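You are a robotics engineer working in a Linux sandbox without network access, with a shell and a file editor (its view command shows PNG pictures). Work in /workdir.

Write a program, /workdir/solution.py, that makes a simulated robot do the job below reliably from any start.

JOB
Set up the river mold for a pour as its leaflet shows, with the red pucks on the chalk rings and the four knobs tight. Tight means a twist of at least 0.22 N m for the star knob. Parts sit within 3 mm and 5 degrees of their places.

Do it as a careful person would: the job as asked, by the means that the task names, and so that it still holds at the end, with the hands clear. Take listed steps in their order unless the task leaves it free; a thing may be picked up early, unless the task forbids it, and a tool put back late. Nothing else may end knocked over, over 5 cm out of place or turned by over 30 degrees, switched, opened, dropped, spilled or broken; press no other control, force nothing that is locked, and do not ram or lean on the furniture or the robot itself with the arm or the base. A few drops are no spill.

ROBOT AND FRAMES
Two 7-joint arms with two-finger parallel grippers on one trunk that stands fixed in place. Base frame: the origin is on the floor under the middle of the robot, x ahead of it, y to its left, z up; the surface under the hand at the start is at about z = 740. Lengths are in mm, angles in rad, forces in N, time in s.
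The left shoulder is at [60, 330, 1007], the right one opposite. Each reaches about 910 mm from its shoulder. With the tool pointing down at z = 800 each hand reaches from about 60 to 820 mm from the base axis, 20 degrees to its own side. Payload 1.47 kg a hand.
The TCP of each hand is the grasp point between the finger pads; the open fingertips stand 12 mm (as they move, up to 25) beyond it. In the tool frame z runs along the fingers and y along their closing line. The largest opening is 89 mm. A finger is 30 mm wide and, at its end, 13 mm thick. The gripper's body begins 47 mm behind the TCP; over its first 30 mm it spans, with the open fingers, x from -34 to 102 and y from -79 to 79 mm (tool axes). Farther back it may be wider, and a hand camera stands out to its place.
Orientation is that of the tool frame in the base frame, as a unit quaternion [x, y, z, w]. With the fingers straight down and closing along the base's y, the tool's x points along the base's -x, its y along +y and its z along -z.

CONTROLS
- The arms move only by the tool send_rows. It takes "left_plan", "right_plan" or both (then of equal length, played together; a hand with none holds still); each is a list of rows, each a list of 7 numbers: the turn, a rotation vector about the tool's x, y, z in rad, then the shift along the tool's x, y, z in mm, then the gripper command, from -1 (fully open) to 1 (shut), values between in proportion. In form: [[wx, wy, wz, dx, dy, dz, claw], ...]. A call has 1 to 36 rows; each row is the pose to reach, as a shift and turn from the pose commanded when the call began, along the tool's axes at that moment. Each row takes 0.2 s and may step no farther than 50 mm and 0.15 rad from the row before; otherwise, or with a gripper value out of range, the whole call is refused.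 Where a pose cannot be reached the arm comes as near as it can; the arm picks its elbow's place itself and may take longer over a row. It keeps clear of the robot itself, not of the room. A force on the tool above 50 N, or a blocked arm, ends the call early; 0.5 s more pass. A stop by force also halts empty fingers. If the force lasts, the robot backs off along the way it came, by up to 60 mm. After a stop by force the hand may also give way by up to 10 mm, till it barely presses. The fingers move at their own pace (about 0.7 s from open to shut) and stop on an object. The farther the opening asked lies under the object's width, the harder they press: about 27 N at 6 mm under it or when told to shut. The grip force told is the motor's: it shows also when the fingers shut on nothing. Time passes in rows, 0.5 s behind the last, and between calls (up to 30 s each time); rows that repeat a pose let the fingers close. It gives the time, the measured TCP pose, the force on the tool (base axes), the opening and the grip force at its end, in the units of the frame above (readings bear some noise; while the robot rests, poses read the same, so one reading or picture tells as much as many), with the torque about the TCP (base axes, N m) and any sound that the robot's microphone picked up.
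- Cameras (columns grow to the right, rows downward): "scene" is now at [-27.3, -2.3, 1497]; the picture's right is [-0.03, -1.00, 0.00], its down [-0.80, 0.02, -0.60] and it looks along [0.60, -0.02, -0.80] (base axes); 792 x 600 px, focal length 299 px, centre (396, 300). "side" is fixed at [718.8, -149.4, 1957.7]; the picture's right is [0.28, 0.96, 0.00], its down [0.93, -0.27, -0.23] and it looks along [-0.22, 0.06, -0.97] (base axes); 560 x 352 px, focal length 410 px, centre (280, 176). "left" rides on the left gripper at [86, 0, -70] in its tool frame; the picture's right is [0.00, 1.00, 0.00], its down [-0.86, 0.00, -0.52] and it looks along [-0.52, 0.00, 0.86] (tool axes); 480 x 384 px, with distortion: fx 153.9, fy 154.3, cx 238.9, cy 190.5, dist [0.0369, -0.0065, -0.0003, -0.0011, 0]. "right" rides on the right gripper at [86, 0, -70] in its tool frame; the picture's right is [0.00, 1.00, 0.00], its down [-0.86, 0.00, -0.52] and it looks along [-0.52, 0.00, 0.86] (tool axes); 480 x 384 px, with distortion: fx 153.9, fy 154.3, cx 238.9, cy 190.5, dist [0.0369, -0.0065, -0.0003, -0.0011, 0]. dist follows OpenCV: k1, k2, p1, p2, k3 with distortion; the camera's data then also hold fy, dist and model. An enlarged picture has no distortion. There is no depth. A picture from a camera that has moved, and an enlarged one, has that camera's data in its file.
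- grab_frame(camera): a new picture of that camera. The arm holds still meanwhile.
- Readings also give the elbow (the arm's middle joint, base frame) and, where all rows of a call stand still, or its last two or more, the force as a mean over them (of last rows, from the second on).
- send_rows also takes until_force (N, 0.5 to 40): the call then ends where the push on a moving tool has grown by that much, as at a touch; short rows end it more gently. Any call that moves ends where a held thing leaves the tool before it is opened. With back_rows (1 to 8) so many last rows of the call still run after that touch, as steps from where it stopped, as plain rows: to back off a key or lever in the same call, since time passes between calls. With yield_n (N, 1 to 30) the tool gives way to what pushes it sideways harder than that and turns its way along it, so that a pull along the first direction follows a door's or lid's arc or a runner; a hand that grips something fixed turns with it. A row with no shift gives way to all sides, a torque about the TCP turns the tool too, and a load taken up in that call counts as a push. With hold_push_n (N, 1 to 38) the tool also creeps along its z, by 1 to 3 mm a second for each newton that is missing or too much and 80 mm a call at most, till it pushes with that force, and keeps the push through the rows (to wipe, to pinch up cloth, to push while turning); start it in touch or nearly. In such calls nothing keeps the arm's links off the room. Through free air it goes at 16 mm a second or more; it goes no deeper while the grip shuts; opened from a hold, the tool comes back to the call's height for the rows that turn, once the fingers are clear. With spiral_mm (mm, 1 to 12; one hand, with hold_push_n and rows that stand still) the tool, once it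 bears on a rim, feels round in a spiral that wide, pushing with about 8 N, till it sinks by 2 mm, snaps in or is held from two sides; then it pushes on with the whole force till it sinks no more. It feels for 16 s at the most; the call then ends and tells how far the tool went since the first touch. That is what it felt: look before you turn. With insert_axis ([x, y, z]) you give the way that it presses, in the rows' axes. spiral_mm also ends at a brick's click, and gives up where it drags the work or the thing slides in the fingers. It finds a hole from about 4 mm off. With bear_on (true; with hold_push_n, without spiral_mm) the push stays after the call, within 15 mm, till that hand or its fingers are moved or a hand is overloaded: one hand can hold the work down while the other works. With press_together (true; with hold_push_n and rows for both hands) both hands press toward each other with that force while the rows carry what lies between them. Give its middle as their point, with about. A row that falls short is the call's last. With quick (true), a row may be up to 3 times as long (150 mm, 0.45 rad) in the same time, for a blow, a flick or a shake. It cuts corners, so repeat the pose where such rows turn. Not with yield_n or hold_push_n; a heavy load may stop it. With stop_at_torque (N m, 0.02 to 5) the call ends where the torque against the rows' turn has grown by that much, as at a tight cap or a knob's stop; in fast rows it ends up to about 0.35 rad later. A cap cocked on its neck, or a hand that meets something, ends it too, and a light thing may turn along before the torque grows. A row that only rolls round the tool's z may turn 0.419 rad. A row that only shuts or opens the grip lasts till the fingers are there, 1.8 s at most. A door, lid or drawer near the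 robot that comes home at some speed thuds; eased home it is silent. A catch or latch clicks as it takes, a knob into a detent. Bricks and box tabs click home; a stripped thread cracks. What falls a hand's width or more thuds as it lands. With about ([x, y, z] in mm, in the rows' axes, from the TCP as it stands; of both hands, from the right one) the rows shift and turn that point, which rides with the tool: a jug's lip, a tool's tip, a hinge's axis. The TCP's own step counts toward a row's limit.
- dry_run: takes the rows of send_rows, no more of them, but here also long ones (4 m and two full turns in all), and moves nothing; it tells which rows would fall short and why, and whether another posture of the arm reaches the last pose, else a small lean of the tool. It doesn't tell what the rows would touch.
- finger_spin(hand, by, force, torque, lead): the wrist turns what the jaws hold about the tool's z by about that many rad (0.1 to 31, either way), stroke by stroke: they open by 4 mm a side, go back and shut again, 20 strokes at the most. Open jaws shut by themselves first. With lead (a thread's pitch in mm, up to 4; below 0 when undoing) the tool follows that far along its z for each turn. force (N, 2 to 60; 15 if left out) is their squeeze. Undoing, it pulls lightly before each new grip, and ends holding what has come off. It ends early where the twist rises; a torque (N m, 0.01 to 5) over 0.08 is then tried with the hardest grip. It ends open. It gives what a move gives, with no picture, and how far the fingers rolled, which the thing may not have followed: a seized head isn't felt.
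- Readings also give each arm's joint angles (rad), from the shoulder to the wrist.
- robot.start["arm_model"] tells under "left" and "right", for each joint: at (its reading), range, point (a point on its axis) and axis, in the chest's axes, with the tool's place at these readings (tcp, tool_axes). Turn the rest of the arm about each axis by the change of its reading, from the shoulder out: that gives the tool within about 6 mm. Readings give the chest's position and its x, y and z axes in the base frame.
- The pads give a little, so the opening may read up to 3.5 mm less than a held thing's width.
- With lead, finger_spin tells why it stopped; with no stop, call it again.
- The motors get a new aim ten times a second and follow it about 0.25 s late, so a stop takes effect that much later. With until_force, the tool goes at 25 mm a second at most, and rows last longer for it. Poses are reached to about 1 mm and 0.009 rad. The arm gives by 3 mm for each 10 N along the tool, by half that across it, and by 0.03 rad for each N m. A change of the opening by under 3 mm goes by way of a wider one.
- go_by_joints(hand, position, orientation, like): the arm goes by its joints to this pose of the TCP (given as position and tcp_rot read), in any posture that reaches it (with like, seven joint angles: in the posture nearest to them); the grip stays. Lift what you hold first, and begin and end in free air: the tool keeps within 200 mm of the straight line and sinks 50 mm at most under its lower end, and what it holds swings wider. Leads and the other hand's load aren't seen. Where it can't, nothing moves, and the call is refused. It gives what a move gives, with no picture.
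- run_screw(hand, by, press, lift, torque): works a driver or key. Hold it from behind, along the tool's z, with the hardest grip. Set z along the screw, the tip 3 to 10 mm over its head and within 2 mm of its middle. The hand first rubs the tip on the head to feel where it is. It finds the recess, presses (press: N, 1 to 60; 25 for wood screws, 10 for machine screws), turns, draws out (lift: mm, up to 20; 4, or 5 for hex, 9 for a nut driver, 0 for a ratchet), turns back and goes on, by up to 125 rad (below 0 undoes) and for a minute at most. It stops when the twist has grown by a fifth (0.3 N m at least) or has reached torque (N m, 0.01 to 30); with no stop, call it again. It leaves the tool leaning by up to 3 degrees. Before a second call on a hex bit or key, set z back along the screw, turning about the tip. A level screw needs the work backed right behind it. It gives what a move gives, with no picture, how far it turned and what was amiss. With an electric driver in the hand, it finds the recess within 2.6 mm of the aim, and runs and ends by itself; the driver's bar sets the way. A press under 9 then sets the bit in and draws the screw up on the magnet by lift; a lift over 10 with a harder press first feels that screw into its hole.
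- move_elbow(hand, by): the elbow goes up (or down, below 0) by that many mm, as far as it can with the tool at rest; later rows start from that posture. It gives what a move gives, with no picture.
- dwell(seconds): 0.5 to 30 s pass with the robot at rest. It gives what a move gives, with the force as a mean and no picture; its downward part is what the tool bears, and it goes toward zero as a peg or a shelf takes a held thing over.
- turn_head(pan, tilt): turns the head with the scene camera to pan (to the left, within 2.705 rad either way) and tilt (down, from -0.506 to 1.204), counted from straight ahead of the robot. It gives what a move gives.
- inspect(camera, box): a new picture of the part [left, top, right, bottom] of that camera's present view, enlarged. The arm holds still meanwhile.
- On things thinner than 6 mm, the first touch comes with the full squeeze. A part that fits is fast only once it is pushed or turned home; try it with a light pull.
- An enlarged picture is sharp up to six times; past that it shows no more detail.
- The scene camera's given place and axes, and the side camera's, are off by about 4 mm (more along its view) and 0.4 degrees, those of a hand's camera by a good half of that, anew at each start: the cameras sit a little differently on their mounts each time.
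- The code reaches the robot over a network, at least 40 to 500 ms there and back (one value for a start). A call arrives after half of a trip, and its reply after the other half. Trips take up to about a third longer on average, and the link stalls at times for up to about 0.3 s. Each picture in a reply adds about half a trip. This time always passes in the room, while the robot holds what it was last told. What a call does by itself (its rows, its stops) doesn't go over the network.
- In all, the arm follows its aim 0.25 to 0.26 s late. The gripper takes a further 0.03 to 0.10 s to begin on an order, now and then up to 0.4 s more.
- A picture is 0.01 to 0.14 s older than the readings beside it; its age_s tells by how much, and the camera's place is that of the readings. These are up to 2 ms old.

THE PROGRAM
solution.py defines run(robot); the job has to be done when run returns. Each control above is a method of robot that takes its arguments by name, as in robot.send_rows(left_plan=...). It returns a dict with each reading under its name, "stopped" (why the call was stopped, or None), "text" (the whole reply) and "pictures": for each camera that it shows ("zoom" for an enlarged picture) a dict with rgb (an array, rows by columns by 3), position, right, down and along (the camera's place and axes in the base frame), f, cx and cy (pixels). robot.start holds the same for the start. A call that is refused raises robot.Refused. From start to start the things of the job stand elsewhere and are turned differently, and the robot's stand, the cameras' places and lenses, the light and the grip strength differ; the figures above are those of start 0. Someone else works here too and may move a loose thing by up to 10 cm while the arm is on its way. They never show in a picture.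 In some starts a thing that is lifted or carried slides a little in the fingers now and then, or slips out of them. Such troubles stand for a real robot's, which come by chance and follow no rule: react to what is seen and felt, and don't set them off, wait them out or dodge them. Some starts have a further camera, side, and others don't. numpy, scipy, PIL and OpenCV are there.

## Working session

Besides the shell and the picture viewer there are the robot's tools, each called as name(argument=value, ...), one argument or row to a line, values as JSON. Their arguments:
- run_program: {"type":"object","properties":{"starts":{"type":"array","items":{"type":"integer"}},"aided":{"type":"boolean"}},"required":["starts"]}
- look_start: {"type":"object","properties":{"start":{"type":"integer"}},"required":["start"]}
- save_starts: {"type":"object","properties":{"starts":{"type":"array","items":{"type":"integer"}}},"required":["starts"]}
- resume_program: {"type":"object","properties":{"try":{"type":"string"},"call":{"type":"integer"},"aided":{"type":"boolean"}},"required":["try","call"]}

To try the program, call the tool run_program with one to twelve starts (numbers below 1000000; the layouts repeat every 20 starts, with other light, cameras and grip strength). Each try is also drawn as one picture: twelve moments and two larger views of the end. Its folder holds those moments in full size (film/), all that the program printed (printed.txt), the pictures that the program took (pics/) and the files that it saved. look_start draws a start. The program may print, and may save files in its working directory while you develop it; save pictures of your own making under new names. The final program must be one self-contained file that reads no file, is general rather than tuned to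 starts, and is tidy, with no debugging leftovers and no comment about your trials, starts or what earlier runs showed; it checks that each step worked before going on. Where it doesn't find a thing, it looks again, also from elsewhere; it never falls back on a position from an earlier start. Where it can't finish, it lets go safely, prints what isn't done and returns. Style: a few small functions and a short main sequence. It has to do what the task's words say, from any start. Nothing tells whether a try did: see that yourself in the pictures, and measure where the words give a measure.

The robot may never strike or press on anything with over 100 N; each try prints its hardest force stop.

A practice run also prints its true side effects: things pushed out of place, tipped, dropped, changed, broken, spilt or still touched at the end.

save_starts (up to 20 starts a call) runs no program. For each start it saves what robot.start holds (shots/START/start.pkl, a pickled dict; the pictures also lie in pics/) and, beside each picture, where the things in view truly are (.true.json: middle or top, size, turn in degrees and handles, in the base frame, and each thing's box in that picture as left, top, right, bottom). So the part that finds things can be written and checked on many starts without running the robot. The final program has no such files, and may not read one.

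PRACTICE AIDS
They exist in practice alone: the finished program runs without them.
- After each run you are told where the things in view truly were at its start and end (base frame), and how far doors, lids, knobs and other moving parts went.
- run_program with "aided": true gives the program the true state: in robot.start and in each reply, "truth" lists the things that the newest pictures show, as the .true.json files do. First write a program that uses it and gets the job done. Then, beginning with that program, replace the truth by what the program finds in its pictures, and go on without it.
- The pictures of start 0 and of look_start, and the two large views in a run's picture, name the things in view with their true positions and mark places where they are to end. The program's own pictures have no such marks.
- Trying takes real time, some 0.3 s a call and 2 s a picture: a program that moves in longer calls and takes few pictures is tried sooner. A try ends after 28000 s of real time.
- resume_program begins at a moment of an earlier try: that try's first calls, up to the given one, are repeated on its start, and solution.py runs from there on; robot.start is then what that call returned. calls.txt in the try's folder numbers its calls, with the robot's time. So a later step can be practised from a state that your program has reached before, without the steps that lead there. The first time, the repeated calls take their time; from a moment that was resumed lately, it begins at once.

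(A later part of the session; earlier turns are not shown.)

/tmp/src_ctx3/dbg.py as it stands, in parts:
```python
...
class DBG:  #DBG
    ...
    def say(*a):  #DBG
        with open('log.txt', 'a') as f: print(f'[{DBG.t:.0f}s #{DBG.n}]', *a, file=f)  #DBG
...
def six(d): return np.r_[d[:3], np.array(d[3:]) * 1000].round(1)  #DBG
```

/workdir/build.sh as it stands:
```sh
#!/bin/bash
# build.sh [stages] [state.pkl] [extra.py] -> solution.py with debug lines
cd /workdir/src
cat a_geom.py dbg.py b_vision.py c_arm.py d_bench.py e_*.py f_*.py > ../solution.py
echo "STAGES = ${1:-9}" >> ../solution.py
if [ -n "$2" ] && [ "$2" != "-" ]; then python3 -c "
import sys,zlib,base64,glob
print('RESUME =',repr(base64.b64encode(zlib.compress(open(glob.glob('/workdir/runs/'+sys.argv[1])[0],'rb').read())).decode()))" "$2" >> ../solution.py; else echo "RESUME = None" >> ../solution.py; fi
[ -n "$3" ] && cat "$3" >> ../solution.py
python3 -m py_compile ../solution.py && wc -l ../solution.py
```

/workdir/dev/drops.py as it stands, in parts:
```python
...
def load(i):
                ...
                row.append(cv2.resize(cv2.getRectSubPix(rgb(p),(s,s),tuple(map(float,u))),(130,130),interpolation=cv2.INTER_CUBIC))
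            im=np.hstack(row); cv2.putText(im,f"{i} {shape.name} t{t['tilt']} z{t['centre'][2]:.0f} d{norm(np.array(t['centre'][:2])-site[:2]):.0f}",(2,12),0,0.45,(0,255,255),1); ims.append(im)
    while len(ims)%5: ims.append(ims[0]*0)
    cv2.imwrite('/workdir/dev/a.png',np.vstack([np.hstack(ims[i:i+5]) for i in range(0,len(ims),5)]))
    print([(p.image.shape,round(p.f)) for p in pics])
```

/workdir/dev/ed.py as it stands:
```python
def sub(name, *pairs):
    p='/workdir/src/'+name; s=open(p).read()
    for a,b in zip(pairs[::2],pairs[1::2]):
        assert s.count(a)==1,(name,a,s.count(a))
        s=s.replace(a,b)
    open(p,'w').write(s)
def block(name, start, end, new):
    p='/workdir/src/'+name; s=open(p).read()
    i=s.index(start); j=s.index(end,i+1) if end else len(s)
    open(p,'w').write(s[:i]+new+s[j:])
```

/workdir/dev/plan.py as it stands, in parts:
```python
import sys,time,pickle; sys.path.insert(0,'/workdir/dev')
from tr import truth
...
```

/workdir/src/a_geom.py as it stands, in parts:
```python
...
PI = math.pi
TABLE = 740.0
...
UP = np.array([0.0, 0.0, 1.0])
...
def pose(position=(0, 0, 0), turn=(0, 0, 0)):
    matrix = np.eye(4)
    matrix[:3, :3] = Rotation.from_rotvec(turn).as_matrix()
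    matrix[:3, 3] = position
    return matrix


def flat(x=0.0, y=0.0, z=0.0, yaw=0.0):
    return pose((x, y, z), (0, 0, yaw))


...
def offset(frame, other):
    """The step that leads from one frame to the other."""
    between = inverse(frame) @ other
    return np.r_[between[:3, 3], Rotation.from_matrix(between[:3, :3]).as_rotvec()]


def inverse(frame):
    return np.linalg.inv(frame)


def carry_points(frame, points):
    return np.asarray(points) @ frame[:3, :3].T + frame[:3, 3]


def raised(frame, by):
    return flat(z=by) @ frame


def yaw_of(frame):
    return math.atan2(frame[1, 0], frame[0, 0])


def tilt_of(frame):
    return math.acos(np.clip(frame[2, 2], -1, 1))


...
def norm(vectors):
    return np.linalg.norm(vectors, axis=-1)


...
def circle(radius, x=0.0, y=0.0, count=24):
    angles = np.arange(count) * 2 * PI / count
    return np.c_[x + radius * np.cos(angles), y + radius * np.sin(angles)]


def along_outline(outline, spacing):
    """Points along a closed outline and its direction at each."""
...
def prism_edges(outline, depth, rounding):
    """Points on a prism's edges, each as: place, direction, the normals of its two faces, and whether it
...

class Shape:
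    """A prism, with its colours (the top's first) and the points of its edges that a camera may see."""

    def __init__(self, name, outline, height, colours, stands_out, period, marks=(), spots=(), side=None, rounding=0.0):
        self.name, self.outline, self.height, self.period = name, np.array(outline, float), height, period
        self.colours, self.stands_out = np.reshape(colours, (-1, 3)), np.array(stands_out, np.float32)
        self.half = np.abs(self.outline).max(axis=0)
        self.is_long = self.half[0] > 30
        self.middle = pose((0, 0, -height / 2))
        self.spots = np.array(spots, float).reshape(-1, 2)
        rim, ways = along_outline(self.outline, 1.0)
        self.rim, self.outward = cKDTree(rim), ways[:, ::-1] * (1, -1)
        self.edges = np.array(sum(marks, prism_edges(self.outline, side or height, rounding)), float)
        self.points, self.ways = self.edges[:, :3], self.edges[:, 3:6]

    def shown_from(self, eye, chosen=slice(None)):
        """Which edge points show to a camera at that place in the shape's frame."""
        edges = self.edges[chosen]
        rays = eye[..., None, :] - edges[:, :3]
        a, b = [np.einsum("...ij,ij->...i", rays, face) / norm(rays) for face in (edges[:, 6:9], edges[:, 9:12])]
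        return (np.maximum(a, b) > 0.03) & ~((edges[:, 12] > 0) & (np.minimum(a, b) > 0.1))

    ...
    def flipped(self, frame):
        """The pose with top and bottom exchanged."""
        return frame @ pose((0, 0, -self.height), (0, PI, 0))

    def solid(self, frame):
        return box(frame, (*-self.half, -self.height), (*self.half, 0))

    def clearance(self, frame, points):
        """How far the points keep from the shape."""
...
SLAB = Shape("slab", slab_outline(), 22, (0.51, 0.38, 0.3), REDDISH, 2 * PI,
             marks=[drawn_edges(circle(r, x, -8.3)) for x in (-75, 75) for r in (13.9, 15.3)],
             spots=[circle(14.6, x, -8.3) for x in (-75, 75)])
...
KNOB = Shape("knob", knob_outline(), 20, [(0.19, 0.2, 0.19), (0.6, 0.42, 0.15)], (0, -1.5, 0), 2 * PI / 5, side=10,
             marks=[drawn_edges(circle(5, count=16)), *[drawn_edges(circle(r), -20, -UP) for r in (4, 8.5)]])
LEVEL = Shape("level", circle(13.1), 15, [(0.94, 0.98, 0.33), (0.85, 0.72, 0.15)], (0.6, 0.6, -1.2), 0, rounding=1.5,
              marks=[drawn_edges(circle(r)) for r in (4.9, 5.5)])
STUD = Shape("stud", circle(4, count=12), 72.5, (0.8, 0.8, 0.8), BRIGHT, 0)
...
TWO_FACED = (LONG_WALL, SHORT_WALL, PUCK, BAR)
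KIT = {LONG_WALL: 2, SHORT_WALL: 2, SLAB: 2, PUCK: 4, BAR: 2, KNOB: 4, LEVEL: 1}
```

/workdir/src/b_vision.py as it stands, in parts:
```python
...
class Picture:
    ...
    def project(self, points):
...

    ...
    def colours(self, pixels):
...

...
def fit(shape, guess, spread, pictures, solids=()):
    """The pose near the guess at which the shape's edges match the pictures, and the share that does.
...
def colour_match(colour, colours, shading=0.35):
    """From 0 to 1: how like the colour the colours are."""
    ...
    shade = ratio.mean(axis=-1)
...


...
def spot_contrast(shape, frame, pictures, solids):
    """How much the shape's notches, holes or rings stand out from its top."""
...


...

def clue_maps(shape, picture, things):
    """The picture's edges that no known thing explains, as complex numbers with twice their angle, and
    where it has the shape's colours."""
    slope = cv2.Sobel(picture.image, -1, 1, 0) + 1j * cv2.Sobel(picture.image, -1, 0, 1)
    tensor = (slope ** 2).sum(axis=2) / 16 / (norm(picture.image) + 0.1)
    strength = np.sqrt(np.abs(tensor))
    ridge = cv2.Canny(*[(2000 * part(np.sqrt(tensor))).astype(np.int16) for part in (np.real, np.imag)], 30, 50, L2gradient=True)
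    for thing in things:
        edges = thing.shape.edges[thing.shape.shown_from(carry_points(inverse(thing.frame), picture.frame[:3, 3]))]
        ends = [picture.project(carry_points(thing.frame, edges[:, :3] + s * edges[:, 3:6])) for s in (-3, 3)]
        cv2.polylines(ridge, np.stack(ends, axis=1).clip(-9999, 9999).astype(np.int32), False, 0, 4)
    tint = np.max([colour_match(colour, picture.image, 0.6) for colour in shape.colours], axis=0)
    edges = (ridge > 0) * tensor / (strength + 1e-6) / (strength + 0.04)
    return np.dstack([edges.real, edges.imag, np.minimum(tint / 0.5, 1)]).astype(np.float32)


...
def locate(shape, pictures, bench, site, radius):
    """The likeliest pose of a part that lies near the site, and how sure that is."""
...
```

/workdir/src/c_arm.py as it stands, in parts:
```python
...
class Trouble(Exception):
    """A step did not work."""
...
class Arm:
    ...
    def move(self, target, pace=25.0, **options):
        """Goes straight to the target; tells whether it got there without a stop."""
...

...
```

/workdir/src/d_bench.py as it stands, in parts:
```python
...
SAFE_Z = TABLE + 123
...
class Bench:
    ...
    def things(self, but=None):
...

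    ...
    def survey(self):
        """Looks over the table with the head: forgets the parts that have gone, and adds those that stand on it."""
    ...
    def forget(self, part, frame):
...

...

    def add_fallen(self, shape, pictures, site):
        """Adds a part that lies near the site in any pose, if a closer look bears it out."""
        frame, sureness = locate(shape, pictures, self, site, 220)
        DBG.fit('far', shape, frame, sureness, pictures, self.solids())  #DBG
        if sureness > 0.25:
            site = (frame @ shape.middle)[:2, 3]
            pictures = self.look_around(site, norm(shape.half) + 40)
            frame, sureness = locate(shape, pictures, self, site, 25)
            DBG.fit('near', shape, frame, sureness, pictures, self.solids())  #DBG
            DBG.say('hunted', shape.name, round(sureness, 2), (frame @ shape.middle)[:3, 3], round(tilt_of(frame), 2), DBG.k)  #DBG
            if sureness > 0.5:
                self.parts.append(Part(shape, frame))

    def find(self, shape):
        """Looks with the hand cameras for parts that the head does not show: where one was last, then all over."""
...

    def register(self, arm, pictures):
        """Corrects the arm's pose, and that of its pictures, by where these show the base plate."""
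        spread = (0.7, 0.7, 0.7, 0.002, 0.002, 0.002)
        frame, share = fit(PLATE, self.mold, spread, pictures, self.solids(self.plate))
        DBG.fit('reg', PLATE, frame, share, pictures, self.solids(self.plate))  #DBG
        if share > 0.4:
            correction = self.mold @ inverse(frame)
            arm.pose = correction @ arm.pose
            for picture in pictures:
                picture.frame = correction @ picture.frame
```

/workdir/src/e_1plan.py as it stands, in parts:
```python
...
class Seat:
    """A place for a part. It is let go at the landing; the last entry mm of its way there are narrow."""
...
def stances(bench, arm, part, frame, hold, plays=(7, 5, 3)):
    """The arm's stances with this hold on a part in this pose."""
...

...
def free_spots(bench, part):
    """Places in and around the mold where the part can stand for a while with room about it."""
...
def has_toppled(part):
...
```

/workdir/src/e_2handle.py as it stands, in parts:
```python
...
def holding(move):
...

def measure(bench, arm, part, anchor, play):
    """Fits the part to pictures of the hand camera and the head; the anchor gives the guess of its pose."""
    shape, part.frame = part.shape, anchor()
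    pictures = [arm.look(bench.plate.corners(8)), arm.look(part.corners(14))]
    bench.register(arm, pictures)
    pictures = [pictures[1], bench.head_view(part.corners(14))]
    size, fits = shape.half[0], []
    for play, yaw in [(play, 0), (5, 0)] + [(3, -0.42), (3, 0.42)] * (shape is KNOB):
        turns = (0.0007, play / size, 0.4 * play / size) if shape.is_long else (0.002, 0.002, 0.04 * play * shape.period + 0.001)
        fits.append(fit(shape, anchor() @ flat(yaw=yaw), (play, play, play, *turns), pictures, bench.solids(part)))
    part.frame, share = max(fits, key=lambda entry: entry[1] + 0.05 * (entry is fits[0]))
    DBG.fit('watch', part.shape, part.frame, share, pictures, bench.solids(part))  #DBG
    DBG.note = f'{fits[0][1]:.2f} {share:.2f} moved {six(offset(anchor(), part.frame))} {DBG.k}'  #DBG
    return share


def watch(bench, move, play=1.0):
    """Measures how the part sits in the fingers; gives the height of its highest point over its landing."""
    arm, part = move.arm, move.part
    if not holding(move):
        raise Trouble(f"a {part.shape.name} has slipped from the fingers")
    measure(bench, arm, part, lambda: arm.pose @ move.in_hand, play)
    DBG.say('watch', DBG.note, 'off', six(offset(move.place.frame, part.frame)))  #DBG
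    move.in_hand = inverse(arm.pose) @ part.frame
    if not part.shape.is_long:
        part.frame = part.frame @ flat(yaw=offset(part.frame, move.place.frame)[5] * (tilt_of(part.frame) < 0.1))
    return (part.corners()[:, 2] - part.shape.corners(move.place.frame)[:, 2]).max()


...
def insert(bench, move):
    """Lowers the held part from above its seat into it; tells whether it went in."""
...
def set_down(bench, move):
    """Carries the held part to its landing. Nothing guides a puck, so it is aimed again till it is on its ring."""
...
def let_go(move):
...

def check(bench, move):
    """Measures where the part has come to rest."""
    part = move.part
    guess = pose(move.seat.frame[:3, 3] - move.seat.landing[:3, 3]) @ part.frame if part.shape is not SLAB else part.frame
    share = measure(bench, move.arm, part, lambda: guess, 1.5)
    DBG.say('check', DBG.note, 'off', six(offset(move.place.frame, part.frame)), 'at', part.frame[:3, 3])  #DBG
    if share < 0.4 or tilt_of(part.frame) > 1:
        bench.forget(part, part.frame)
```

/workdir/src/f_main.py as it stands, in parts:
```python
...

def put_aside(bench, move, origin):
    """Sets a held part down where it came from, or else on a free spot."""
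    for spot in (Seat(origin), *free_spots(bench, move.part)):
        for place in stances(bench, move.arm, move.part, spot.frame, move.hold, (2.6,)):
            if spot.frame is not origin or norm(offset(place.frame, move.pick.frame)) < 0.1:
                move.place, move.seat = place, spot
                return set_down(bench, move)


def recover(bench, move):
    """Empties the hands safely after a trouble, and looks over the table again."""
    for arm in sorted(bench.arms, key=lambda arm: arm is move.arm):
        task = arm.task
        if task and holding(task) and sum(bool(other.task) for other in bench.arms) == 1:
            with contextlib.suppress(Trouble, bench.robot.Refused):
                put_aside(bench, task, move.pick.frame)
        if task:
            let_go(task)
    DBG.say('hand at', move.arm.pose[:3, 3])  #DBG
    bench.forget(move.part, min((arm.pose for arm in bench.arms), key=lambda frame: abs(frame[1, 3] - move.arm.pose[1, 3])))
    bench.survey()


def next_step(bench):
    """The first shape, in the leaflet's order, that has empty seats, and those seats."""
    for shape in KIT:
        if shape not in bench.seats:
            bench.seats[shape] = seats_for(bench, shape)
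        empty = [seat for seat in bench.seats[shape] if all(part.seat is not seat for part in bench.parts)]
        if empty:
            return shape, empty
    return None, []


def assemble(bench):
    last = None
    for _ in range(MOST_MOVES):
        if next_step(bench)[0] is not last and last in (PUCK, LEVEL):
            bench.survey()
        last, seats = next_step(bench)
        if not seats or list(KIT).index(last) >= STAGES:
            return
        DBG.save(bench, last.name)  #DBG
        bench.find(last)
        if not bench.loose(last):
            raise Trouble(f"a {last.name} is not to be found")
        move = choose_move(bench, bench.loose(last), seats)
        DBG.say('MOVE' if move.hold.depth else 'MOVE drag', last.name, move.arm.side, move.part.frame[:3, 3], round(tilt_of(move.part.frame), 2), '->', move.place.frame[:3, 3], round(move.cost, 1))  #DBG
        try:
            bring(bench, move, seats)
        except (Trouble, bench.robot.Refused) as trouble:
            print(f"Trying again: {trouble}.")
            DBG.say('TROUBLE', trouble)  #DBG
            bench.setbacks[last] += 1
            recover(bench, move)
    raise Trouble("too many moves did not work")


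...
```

```bash
cd /workdir; python3 - <<'E'
import sys; sys.path.insert(0,'/workdir/dev')
from ed import *
sub('e_2handle.py','''    if not part.shape.is_long:
        part.frame = part.frame @ flat(yaw=offset(part.frame, move.place.frame)[5] * (tilt_of(part.frame) < 0.1))
''','','def measure(bench, arm, part, anchor, play):','def measure(bench, arm, part, anchor, play, yaws=()):',
'[(play, 0), (5, 0)] + [(3, -0.42), (3, 0.42)] * (shape is KNOB):','[(play, 0), (5, 0), *[(3, yaw) for yaw in yaws]]:')
block('e_2handle.py','def check(',None,'''def check(bench, move):
    """Measures where the part has come to rest."""
    part = move.part
    guess = raised(part.frame, move.seat.frame[2, 3] - move.seat.landing[2, 3])
    share = measure(bench, move.arm, part, lambda: guess, 1.5, (-0.42, 0.42) if part.shape is KNOB else ())
    DBG.say('check', DBG.note, 'off', six(offset(move.place.frame, part.frame)), 'at', part.frame[:3, 3])  #DBG
    if share < 0.4 or has_toppled(part):
        raise Trouble(f"a {part.shape.name} does not stand upright where it was let go")
''')
block('f_main.py','def put_aside','def next_step','''def put_aside(bench, move):
    """Sets a held part down where it came from or, if it came from the other hand, on a free spot."""
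    places = [move.pick] if move.pick.frame[2, 3] < SAFE_Z else [
        place for spot in free_spots(bench, move.part) for place in stances(bench, move.arm, move.part, spot.frame, move.hold)]
    for move.place in places[:1]:
        move.seat = Seat(move.place.frame)
        set_down(bench, move)


def recover(bench, move):
    """Empties the hands safely after a trouble, and looks over the table again."""
    site = move.arm.pose
    for task in sorted((arm.task for arm in bench.arms if arm.task), key=lambda task: task is move):
        if holding(task) and not all(arm.task for arm in bench.arms):
            with contextlib.suppress(Trouble, bench.robot.Refused):
                put_aside(bench, task)
        site = task.arm.pose
        let_go(task)
    DBG.say('hand at', site[:3, 3])  #DBG
    bench.forget(move.part, site)
    bench.take_stock()


''')
sub('f_main.py','''        bench.find(last)
''','','''            bench.survey()
            for shape in KIT:
                bench.find(shape)
''','            bench.take_stock()\n','            bench.survey()\n','            bench.take_stock()\n')
sub('d_bench.py','    def register(','''    def take_stock(self):
        self.survey()
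        for shape in KIT:
            self.find(shape)

    def register(''')
E
./build.sh; export OMP_NUM_THREADS=1; (python3 dev/plan.py 0 1 2 3 4 5 6 7 8 9 > /tmp/p1 2>&1 & python3 dev/plan.py 10 11 12 13 14 15 16 17 18 19 > /tmp/p2 2>&1; wait); cat /tmp/p1 /tmp/p2 | cut -c1-170
```

```text
1501 ../solution.py
0 (515, -80) | l:3 l:3 | l:3 l:3 | r:6 r:10 | l:4 l:4 r:4 l:4 | r:3 r:3 | r:3 r:3 l*:5 r:3 | l:9 9s
1 (515, 20) | l:3 l:3 | l:3 l:3 | r:6 r:6 | l:4 l:4 l:4 l:5 | r:3 r:3 | r:3 l:3 l:3 | l:9 4s
2 (465, -30) | l:3 l:3 | l:3 l:3 | r:6 r*D:3 r:6 | l:4 l:4 l:4 l:11 | r:3 r:3 | r:3 l:3 r:9 | l:9 10s
3 (465, -80) | l:3 l:3 | l:3 l:3 | r:6 r:7 | r:4 l:4 l:4 l:4 | r:3 r:3 | l:3 r:3 r:3 | l:9 6s
4 (515, -30) | l:3 l:3 | l:3 l:3 | r:6 r:7 | l:4 l:4 l:4 r:4 | r:3 r:3 | r:3 r:3 l:3 | l:9 7s
5 (465, -80) | l:3 l:5 | l:3 r:3 | r:6 r:10 | l:4 l:4 l:4 l:4 | r:3 r:3 | r:3 r:3 l:3 | l:9 6s
6 (515, -180) | l:3 r:3 | l:3 l*:3 r:3 | r:6 r:7 | l:4 l:4 r:4 r:9 | r:3 r:3 | r:3 r:3 l*:10 r:3 | l:9 11s
7 (565, -130) | l:3 r:5 | l:3 l*:6 r:3 | r:6 r*D:3 r:6 | r:4 l:4 l:4 l:5 | r:3 r:3 | r:3 r*:11 r:3 r*:5 r:3 | l:9 16s
8 (415, -30) | l:3 r:10 | l:3 l:5 | r:6 r:9 | r:4 l:4 l:4 l:5 | r:3 r:3 | l:3 l:3 r:3 | l:9 7s
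9 (565, -130) | l:3 r:3 | l:3 r:8 | r:6 r:6 | l:4 l:4 l:5 l*:3 r:5 | r:3 r:3 | l:3 r:3 r*:5 r:3 | l:9 11s
10 (515, -30) | l:3 l:3 | l:3 l:3 | r:6 r:6 | l:4 l:4 l:4 l:4 | r:3 r:3 | l:3 r:3 r:3 | l:9 4s
11 (465, 20) | l:3 l:3 | l:3 l:3 | r:6 r:6 | l:4 l:4 l:4 r:5 | r:3 r:3 | r:3 l:3 r:3 | l:9 7s
12 (565, -80) | l:3 l:4 | r:3 l:3 | r:6 r:6 | l:4 l:4 l:5 l*:5 r:5 | r:3 r:3 | r:3 l:9 l*:5 l:3 | l:9 11s
13 (465, -130) | l:3 l:3 | r:3 r:4 | r:6 r:6 | l:4 l:4 l:4 r:4 | r:3 r:3 | r:3 l:3 r*:12 r:3 | l:9 12s
14 (515, -130) | l:3 r:3 | l:3 l*:3 r:3 | r:6 r:7 | r:4 r:4 l:4 r:5 | r:3 r:3 | r:3 r:3 r:9 | l:9 10s
15 (565, -180) | l:3 l*:3 r:3 | l:3 r:8 | r:6 r:6 | l:4 r:5 l:5 l*:9 r:4 | r:3 r:3 | r:3 r:3 r*:5 l:3 | l:9 14s
16 (465, -30) | l:3 l:3 | l:3 l:3 | r:6 r:6 | l:4 l:4 l:4 l:5 | r:3 r:3 | l:3 l:3 r:3 | r:9 6s
17 (515, -130) | l:3 r:3 | l:3 r:3 | r:6 r:6 | l:4 l:4 l:4 r:5 | r:3 r:3 | r:3 r:3 r:9 | r:9 6s
18 (465, -30) | l:3 l:6 | l:3 l:3 | r:6 r:6 | l:4 l:4 l:4 l:4 | r:3 r:3 | r:3 l:3 l:3 | l:9 4s
19 (465, -30) | l:4 l:11 | l:3 l:3 | r:6 r:6 | l:4 l:4 l:4 l:4 | r:3 r:3 | r:3 l:3 l:3 | l:9 8s
```

```bash
cd /workdir; python3 - <<'E'
import sys; sys.path.insert(0,'/workdir/dev')
from ed import *
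sub('a_geom.py','''class Shape:''','''def prism_skin(outline, depth):
    """Evenly spread points on a prism's faces, each with its normal."""
    pitch = np.interp(np.abs(outline).max(), (20, 160), (2, 5))
    grid = itertools.product(*[np.arange(low + pitch / 2, high, pitch) for low, high in zip(outline.min(0), outline.max(0))])
    skin = [(x, y, z, *face) for x, y in grid if cv2.pointPolygonTest(np.float32(outline), (x, y), False) > 0
            for z, face in ((0, UP), (-depth, -UP))]
    return skin + [(*point, -z, way[1], -way[0], 0) for point, way in zip(*along_outline(outline, pitch))
                   for z in np.arange(pitch / 2, depth, pitch)]


class Shape:''','''        self.points, self.ways =''','''        self.skin = np.array(prism_skin(self.outline, side or height))
        self.points, self.ways =''')
block('b_vision.py','def clue_maps',None,'''def clue_maps(shape, picture, things, pixel_size):
    """What a picture shows that no known thing explains: its edges, as vectors with twice their angle, and
    where the shape's colours stand out."""
    image = cv2.medianBlur(picture.image, 5)
    slope = cv2.Sobel(image, -1, 1, 0) + 1j * cv2.Sobel(image, -1, 0, 1)
    slope = np.sqrt((slope ** 2).sum(axis=2) / 16 / (norm(image) + 0.1))
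    ridge = cv2.Canny((2000 * slope.real).astype(np.int16), (2000 * slope.imag).astype(np.int16), 30, 50, L2gradient=True)
    tint = np.minimum(np.max([colour_match(colour, image, 0.6) for colour in shape.colours], axis=0) / 0.5, 1)
    tint = (tint - cv2.GaussianBlur(tint, (0, 0), 30 / pixel_size)).clip(-0.3, 0.5) * 2 - 0.5 * (1 - tint)
    for thing in things:
        edges = thing.shape.edges[thing.shape.shown_from(carry_points(inverse(thing.frame), picture.frame[:3, 3]))]
        ends = [picture.project(carry_points(thing.frame, edges[:, :3] + s * edges[:, 3:6])) for s in (-3, 3)]
        ends = np.stack(ends, axis=1).clip(-9999, 9999).astype(np.int32)
        cv2.polylines(ridge, ends, False, 0, 4)
        if colour_match(thing.shape.colours[0], shape.colours[0]) > 0.3:
            cv2.fillConvexPoly(tint, cv2.convexHull(ends.reshape(-1, 2)), 0)
    edges = (ridge > 0) * slope ** 2 / (np.abs(slope) + 1e-6) / (np.abs(slope) + EK)
    return np.dstack([edges.real, edges.imag, tint]).astype(np.float32)


def pose_scores(shape, middles, turns, picture, clues, chance):
    """How well the shape matches a picture's clues, for many poses of its middle at once."""
    axes = (turns.as_matrix().transpose(0, 2, 1) @ picture.frame[:3, :3]).astype(np.float32)
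    origins = carry_points(inverse(picture.frame), middles).astype(np.float32)[:, None]
    eyes = -(axes * origins).sum(axis=2)

    def clues_at(points):
        local = np.float32(points - shape.middle[:3, 3]) @ axes + origins
        rays = local[..., :2] / np.maximum(local[..., 2:], 1)
        return rays, cv2.remap(clues, np.float32(picture.f * rays + picture.centre - 0.5), None, cv2.INTER_LINEAR)

    chosen, skin = chance
    rays, found = clues_at(shape.points[chosen])
    ways = np.float32(shape.ways[chosen]) @ axes
    x, y = np.moveaxis(ways[..., :2] - rays * ways[..., 2:], -1, 0)
    agreement = (found[..., 0] * (y * y - x * x) - found[..., 1] * 2 * x * y) / (x * x + y * y + 1e-6)
    shown = shape.shown_from(eyes + shape.middle[:3, 3], chosen)
    facing = np.maximum(eyes / norm(eyes)[:, None] @ skin[:, 3:].T, 0)
    return (agreement.clip(-0.1, 0.8) * shown).sum(axis=1) / (shown.sum(axis=1) + 1) \\
        + AW * (clues_at(skin[:, :3])[1][..., 2] * facing).mean(axis=1)


def random_rests(shape, site, radius, count, chance):
    """Middles and turns in which the shape may have come to rest near the site."""
    rolls = np.where(chance.random(count) < 0.7, chance.integers(4, size=count), 4 * chance.random(count)) * PI / 2
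    pitches = chance.normal(size=count) * chance.choice([0.02, 15 / shape.half[0] if shape.is_long else 0.1], count)
    turns = Rotation.from_euler("xyz", np.c_[rolls, pitches, chance.uniform(0, 2 * PI, count)])
    lowest = np.abs(turns.as_matrix()[:, 2]) @ np.r_[shape.half, shape.height / 2]
    heights = TABLE + lowest + chance.choice([0, 0, 0, 19, 19, 40, 57, 75], count) * chance.uniform(0.6, 1.2, count)
    return np.c_[site + chance.uniform(-radius, radius, (count, 2)), heights], turns


def hunt(shape, pictures, things, site, radius):
    """Scores and poses, near the site, in which the shape matches the pictures however it lies. Many random
    poses are scored on blurred clues; the best of each neighbourhood are varied while the blur shrinks."""
    chance = np.random.default_rng(0)
    pixel_sizes = [norm(picture.frame[:3, 3] - (*site, TABLE)) / picture.f for picture in pictures]
    clues = [clue_maps(shape, picture, things, size) for picture, size in zip(pictures, pixel_sizes)]
    middles, turns = random_rests(shape, site, radius, 150000, chance)
    for blur in (6, 5, 4, 3, 3, 2, 2, 1.5, 1, 1):
        samples = chance.permutation(len(shape.points))[:64 if blur > 3 else 128], chance.permutation(shape.skin)[:64 if blur > 3 else 128]
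        scores = np.zeros(len(middles))
        for picture, clue, sigma in zip(pictures, clues, np.maximum(blur / np.array(pixel_sizes), 0.8)):
            blurred = cv2.GaussianBlur(clue, (0, 0), sigma) * np.float32([2.5 * sigma, 2.5 * sigma, 1])
            for batch in np.array_split(np.arange(len(middles)), len(middles) // 5000):
                scores[batch] += pose_scores(shape, middles[batch], turns[batch], picture, blurred, samples) / len(pictures)
        order = np.argsort(-scores)[:5000]
        axes = turns[order].as_matrix()
        cells = np.rint(np.c_[middles[order] / max(15, shape.half[0] / 3), axes[:, :, 2], axes[:, :, 1] * shape.is_long])
        best = order[np.sort(np.unique(cells, axis=0, return_index=True)[1])][:int(50 * blur)]
        found = [(scores[i], pose(middles[i], turns[i].as_rotvec()) @ inverse(shape.middle)) for i in best[:8]]
        parents = np.repeat(best, 12000 // len(best))
        steps = chance.normal(size=(len(parents), 6)) * blur * chance.random((len(parents), 1))
        steps[::12000 // len(best)] = 0
        middles = middles[parents] + turns[parents].apply(steps[:, :3] * (1 + 3 * shape.is_long, 1, 1))
        turns = turns[parents] * Rotation.from_rotvec(1.5 * steps[:, 3:] / shape.levers)
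    return found


EK, AW = 0.05, 2.0
''')
sub('a_geom.py','''        self.middle = pose(''','''        self.levers = np.maximum((height / 2, self.half[0], self.half[0]), self.half[1])
        self.middle = pose(''')
sub('d_bench.py','    def add_fallen(','''    def locate(self, shape, pictures, site, radius):
        """The likeliest pose of a part that lies near the site, and how sure that is."""
        solids, rated = self.solids(), []
        for score, guess in hunt(shape, pictures, self.things(), site, radius):
            for frame in (guess, shape.flipped(guess)):
                for play in (2.5, 1.0):
                    frame, share = fit(shape, frame, (play, play, play, *0.8 * play / shape.levers), pictures, solids)
                skin = carry_points(frame, shape.skin[:, :3])
                gap = min(self.clearance(skin), skin[:, 2].min() - TABLE)
                rated.append((share + 0.3 * score + 0.04 * frame[2, 2] - 0.03 * max(0, abs(gap - 2) - 5), share, frame))
                DBG.rated = rated  #DBG
        _, share, frame = max(rated, key=lambda entry: entry[0])
        return frame, share

    def add_fallen(''','locate(shape, pictures, self, site, 220)','self.locate(shape, pictures, site, 220)','locate(shape, pictures, self, site, 25)','self.locate(shape, pictures, site, 25)')
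E
./build.sh; cat > dev/h.py <<'E'
import sys; sys.path.insert(0,'/workdir/dev')
import drops, os
from drops import *
os.makedirs('/tmp/h',exist_ok=True); os.chdir('/tmp/h')
for k in ('EK','AW'):
    if k in os.environ: setattr(drops,k,float(os.environ[k]))
for i in map(int,sys.argv[1:]):
    b,shape,site,pics,tr=load(i); t0=time.time()
    g,q=b.locate(shape,pics,site[:2],220); t1=time.time()
    m=(g@shape.middle)[:3,3]; tilt=np.degrees(tilt_of(g))
    t=min(tr,key=lambda t:norm(np.array(t['centre'])-m)) if tr else dict(centre=[0,0,0],tilt=0)
    e=norm(np.array(t['centre'])-m); dt=abs(tilt-t['tilt'])
    if shape in TWO_FACED: dt=min(dt,abs(180-tilt-t['tilt']))
    print(i,shape.name,'OK ' if e<5 and dt<12 else 'BAD',f"share {q:.2f} tot {max(r[0] for r in DBG.rated):.2f} err {e:.0f} tilt {tilt:.0f}/{t['tilt']} {t1-t0:.0f}s",flush=True)
    DBG.k=i-1; DBG.fit('h',shape,g,q,pics,b.solids())
E
cat > dev/hh.sh <<'E'
#!/bin/bash
export OMP_NUM_THREADS=1; cd /workdir; a=(); b=(); k=0
for i in ${@:-$(seq 0 48)}; do if ((k++%2)); then a+=($i); else b+=($i); fi; done
python3 dev/h.py ${a[@]} > /tmp/ha 2>&1 & python3 dev/h.py ${b[@]} > /tmp/hb 2>&1; wait; cat /tmp/ha /tmp/hb | sort -k2,2 -k1,1n
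E
chmod +x dev/hh.sh; dev/hh.sh
```

```text
1528 ../solution.py
1 clamp bar OK  share 0.75 tot 1.00 err 1 tilt 91/90 15s
9 clamp bar BAD share 0.57 tot 0.68 err 6 tilt 3/0 14s
14 clamp bar OK  share 0.69 tot 1.05 err 1 tilt 86/90 14s
23 clamp bar OK  share 0.84 tot 1.27 err 1 tilt 0/0 14s
25 clamp bar OK  share 0.81 tot 1.15 err 1 tilt 3/3 14s
29 clamp bar OK  share 0.60 tot 0.86 err 3 tilt 3/3 14s
32 clamp bar OK  share 0.82 tot 0.89 err 1 tilt 22/161 14s
35 clamp bar OK  share 0.69 tot 0.95 err 1 tilt 8/2 14s
47 clamp bar OK  share 0.88 tot 1.27 err 1 tilt 18/17 14s
4 knob BAD share 0.30 tot 0.18 err 145 tilt 124/43 13s
11 knob OK  share 0.59 tot 0.86 err 1 tilt 88/90 13s
15 knob BAD share 0.60 tot 0.88 err 10 tilt 1/180 13s
19 knob OK  share 0.68 tot 1.01 err 2 tilt 40/41 13s
26 knob BAD share 0.61 tot 0.87 err 966 tilt 3/0 14s
30 knob BAD share 0.70 tot 0.99 err 117 tilt 2/180 13s
33 knob BAD share 0.44 tot 0.60 err 5 tilt 72/90 13s
36 knob BAD share 0.30 tot 0.35 err 96 tilt 75/90 13s
37 knob OK  share 0.60 tot 0.82 err 2 tilt 89/90 13s
38 knob BAD share 0.46 tot 0.66 err 933 tilt 71/0 13s
40 knob OK  share 0.62 tot 0.91 err 2 tilt 2/0 13s
41 knob BAD share 0.61 tot 0.92 err 9 tilt 2/180 13s
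44 knob OK  share 0.66 tot 0.97 err 0 tilt 41/41 14s
6 level BAD share 0.77 tot 1.04 err 2 tilt 178/0 13s
8 level OK  share 0.93 tot 1.25 err 1 tilt 179/180 13s
22 level OK  share 0.55 tot 0.75 err 1 tilt 28/20 13s
28 level OK  share 0.68 tot 0.96 err 2 tilt 2/0 13s
34 level OK  share 0.68 tot 1.03 err 3 tilt 4/0 13s
39 level BAD share 0.98 tot 1.01 err 8 tilt 89/90 13s
48 level OK  share 0.86 tot 1.08 err 1 tilt 87/90 13s
0 long wall OK  share 0.70 tot 0.93 err 1 tilt 1/0 15s
20 long wall BAD share 0.54 tot -0.25 err 273 tilt 59/14 14s
43 long wall BAD share 0.60 tot 0.71 err 42 tilt 86/90 15s
2 puck OK  share 0.89 tot 1.21 err 1 tilt 1/0 13s
12 puck OK  share 0.57 tot 0.89 err 2 tilt 26/30 13s
16 puck OK  share 0.90 tot 1.23 err 1 tilt 27/30 13s
18 puck OK  share 0.73 tot 1.05 err 1 tilt 1/180 14s
27 puck OK  share 0.68 tot 1.02 err 1 tilt 4/0 13s
31 puck OK  share 0.82 tot 1.20 err 1 tilt 1/0 13s
46 puck BAD share 0.35 tot 0.40 err 855 tilt 89/180 13s
3 short wall BAD share 0.44 tot 0.66 err 126 tilt 1/101 14s
10 short wall OK  share 0.78 tot 0.91 err 1 tilt 88/90 13s
17 short wall OK  share 0.63 tot 0.82 err 2 tilt 0/0 14s
42 short wall OK  share 0.75 tot 1.08 err 1 tilt 89/90 14s
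5 slab OK  share 0.82 tot 1.08 err 1 tilt 179/180 15s
7 slab OK  share 0.76 tot 1.06 err 1 tilt 0/0 15s
13 slab OK  share 0.67 tot 0.93 err 0 tilt 1/0 14s
21 slab OK  share 0.64 tot 0.77 err 1 tilt 179/180 15s
24 slab OK  share 0.87 tot 1.14 err 1 tilt 89/90 14s
45 slab OK  share 0.71 tot 1.01 err 4 tilt 1/1 14s
```

```bash
cd /workdir; cat > dev/hv.py <<'E'
import sys; sys.path.insert(0,'/workdir/dev')
from drops import *
ims=[]
for i in map(int,sys.argv[1:]):
    b,shape,site,pics,tr=load(i); im=cv2.imread(f'/tmp/h/d{i:03d}_h.jpg'); x=0; row=[]
    t=min(tr,key=lambda t:norm(np.array(t['centre'][:2])-site[:2]))
    for p in pics:
        k=384/p.image.shape[0]; u=p.project(np.array(t['centre'],float))*k; s=int((norm(shape.half)*2+40)*p.f/norm(p.frame[:3,3]-t['centre'])*k); w=int(p.image.shape[1]*k)
        row.append(cv2.resize(cv2.getRectSubPix(im[:,x:x+w].copy(),(s,s),tuple(map(float,u))),(220,220),interpolation=cv2.INTER_CUBIC)); x+=w
    r=np.hstack(row); cv2.putText(r,f"{i} {shape.name} t{t['tilt']} z{t['centre'][2]:.0f}",(2,14),0,0.5,(0,255,255),1); ims.append(r)
while len(ims)%3: ims.append(ims[0]*0)
cv2.imwrite('/workdir/dev/a.png',np.vstack([np.hstack(ims[i:i+3]) for i in range(0,len(ims),3)]))
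E
python3 dev/hv.py 4 15 30 33 36 41 6 39 20 43 3 9
```

```text
(no output)
```

View /workdir/dev/a.png

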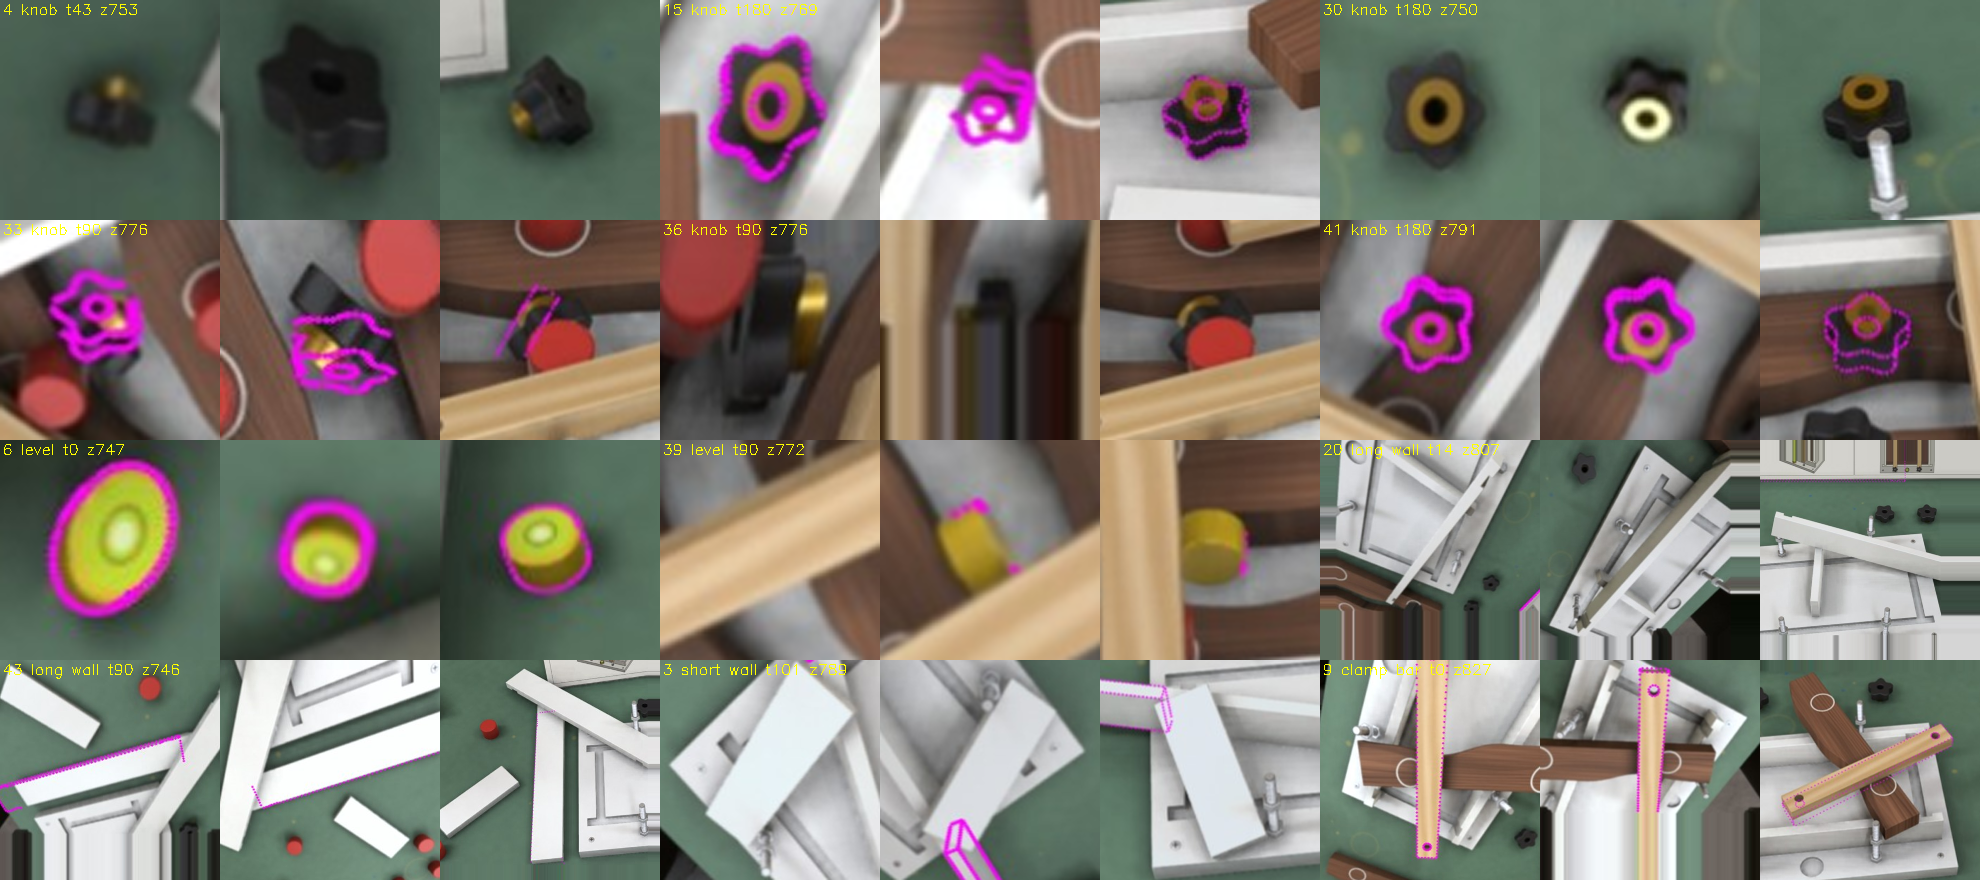

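```bash
cd /workdir; python3 - <<'E'
import sys; sys.path.insert(0,'/workdir/dev')
from ed import *
sub('a_geom.py','pose((0, 0, -self.height), (0, PI, 0))','pose((0, 0, -self.side), (0, PI, 0))',
"        self.half = np.abs(self.outline).max(axis=0)\n","        self.half, self.side = np.abs(self.outline).max(axis=0), side or height\n",
'prism_edges(self.outline, side or height, rounding)','prism_edges(self.outline, self.side, rounding)','prism_skin(self.outline, side or height)','prism_skin(self.outline, self.side)',
'for r in (4.9, 5.5)])','for r in (4.9, 5.5)], spots=circle(2))')
sub('b_vision.py','''np.max([colour_match(colour, image, 0.6) for colour in shape.colours], axis=0) / 0.5, 1)''','''np.max([colour_match(shade * colour, image, 0.4) for colour in shape.colours
                              for shade in (1, 0.5)], axis=0) / 0.5, 1)''')
sub('d_bench.py','''                skin = carry_points(frame, shape.skin[:, :3])
''','''                skin = carry_points(frame, np.vstack([shape.skin[:, :3], shape.points]))
''','''                rated.append((share + 0.3 * score + 0.04 * frame[2, 2] - 0.03 * max(0, abs(gap - 2) - 5), share, frame))
''','''                marks = spot_contrast(shape, frame, pictures, [*solids, shape.solid(frame)]) if shape in (SLAB, LEVEL) else 0
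                rated.append((share + 0.3 * score + min(marks, 0.3) - 0.03 * max(0, abs(gap) - 3), share, frame))
''')
E
./build.sh; dev/hh.sh | grep -v "bar OK\|puck OK"
```

```text
1530 ../solution.py
4 knob BAD share 0.39 tot 0.61 err 2 tilt 159/43 13s
11 knob OK  share 0.60 tot 0.92 err 1 tilt 90/90 14s
15 knob OK  share 0.63 tot 0.84 err 1 tilt 177/180 21s
19 knob OK  share 0.67 tot 0.98 err 2 tilt 40/41 18s
26 knob BAD share 0.61 tot 0.87 err 966 tilt 3/0 13s
30 knob BAD share 0.70 tot 0.95 err 117 tilt 2/180 13s
33 knob BAD share 0.54 tot 0.68 err 6 tilt 90/90 14s
36 knob BAD share 0.26 tot 0.39 err 92 tilt 106/90 13s
37 knob OK  share 0.62 tot 0.90 err 1 tilt 89/90 14s
38 knob BAD share 0.47 tot 0.69 err 932 tilt 70/0 13s
40 knob OK  share 0.62 tot 0.98 err 3 tilt 2/0 13s
41 knob OK  share 0.66 tot 0.95 err 2 tilt 2/0 14s
44 knob OK  share 0.66 tot 0.93 err 0 tilt 41/41 13s
6 level OK  share 0.70 tot 1.34 err 2 tilt 7/0 13s
8 level OK  share 0.91 tot 1.22 err 1 tilt 178/180 13s
22 level OK  share 0.59 tot 1.08 err 2 tilt 31/20 13s
28 level OK  share 0.65 tot 1.24 err 3 tilt 10/0 13s
34 level BAD share 0.46 tot 0.96 err 6 tilt 60/0 14s
39 level BAD share 1.00 tot 0.93 err 11 tilt 98/90 13s
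48 level OK  share 0.83 tot 1.07 err 1 tilt 88/90 13s
0 long wall OK  share 0.70 tot 0.84 err 1 tilt 1/0 15s
20 long wall BAD share 0.53 tot -0.34 err 274 tilt 122/14 17s
43 long wall OK  share 0.85 tot 0.92 err 3 tilt 87/86 15s
46 puck BAD share 0.58 tot 0.63 err 812 tilt 85/180 13s
3 short wall BAD share 0.23 tot 0.08 err 125 tilt 70/101 14s
10 short wall OK  share 0.62 tot 0.74 err 3 tilt 93/90 14s
17 short wall OK  share 0.64 tot 0.77 err 2 tilt 180/0 22s
42 short wall OK  share 0.75 tot 0.96 err 1 tilt 89/90 14s
5 slab OK  share 0.82 tot 1.13 err 1 tilt 179/180 15s
7 slab OK  share 0.75 tot 1.29 err 1 tilt 0/0 15s
13 slab OK  share 0.68 tot 1.20 err 0 tilt 1/0 21s
21 slab BAD share 0.31 tot 0.44 err 9 tilt 175/180 16s
24 slab OK  share 0.87 tot 1.13 err 1 tilt 89/90 15s
45 slab OK  share 0.69 tot 1.23 err 4 tilt 1/1 15s
```

```bash
cd /workdir; python3 - <<'E'
import sys; sys.path.insert(0,'/workdir/dev')
from ed import *
sub('d_bench.py','rated.append((share + 0.3 * score + min(marks, 0.3) - ','rated.append((share * (1 + min(marks, 0.3)) + 0.4 * score - ',
'''        return frame, share

    def add_fallen''','''        if shape in TWO_FACED and frame[2, 2] < 0:
            frame = shape.flipped(frame)
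        if tilt_of(frame) < 3 / shape.half[0]:
            standing = abs(frame[2, 3] - TABLE - shape.height) < 3
            frame = flat(*frame[:2, 3], TABLE + shape.height if standing else frame[2, 3], yaw_of(frame)) \\
                if standing or not shape.is_long else frame
        return frame, share

    def add_fallen''')
E
python3 - <<'E'
import sys; sys.path.insert(0,'/workdir/dev')
from ed import *
block('d_bench.py','        if tilt_of(frame) < 3 / shape.half[0]:','    def add_fallen','''        if tilt_of(frame) < min(3 / shape.half[0], 0.2):
            on_table = abs(frame[2, 3] - TABLE - shape.height) < 3
            frame = flat(*frame[:2, 3], TABLE + shape.height if on_table else frame[2, 3], yaw_of(frame))
        return frame, share

''')
E
./build.sh
```

```text
1535 ../solution.py
```

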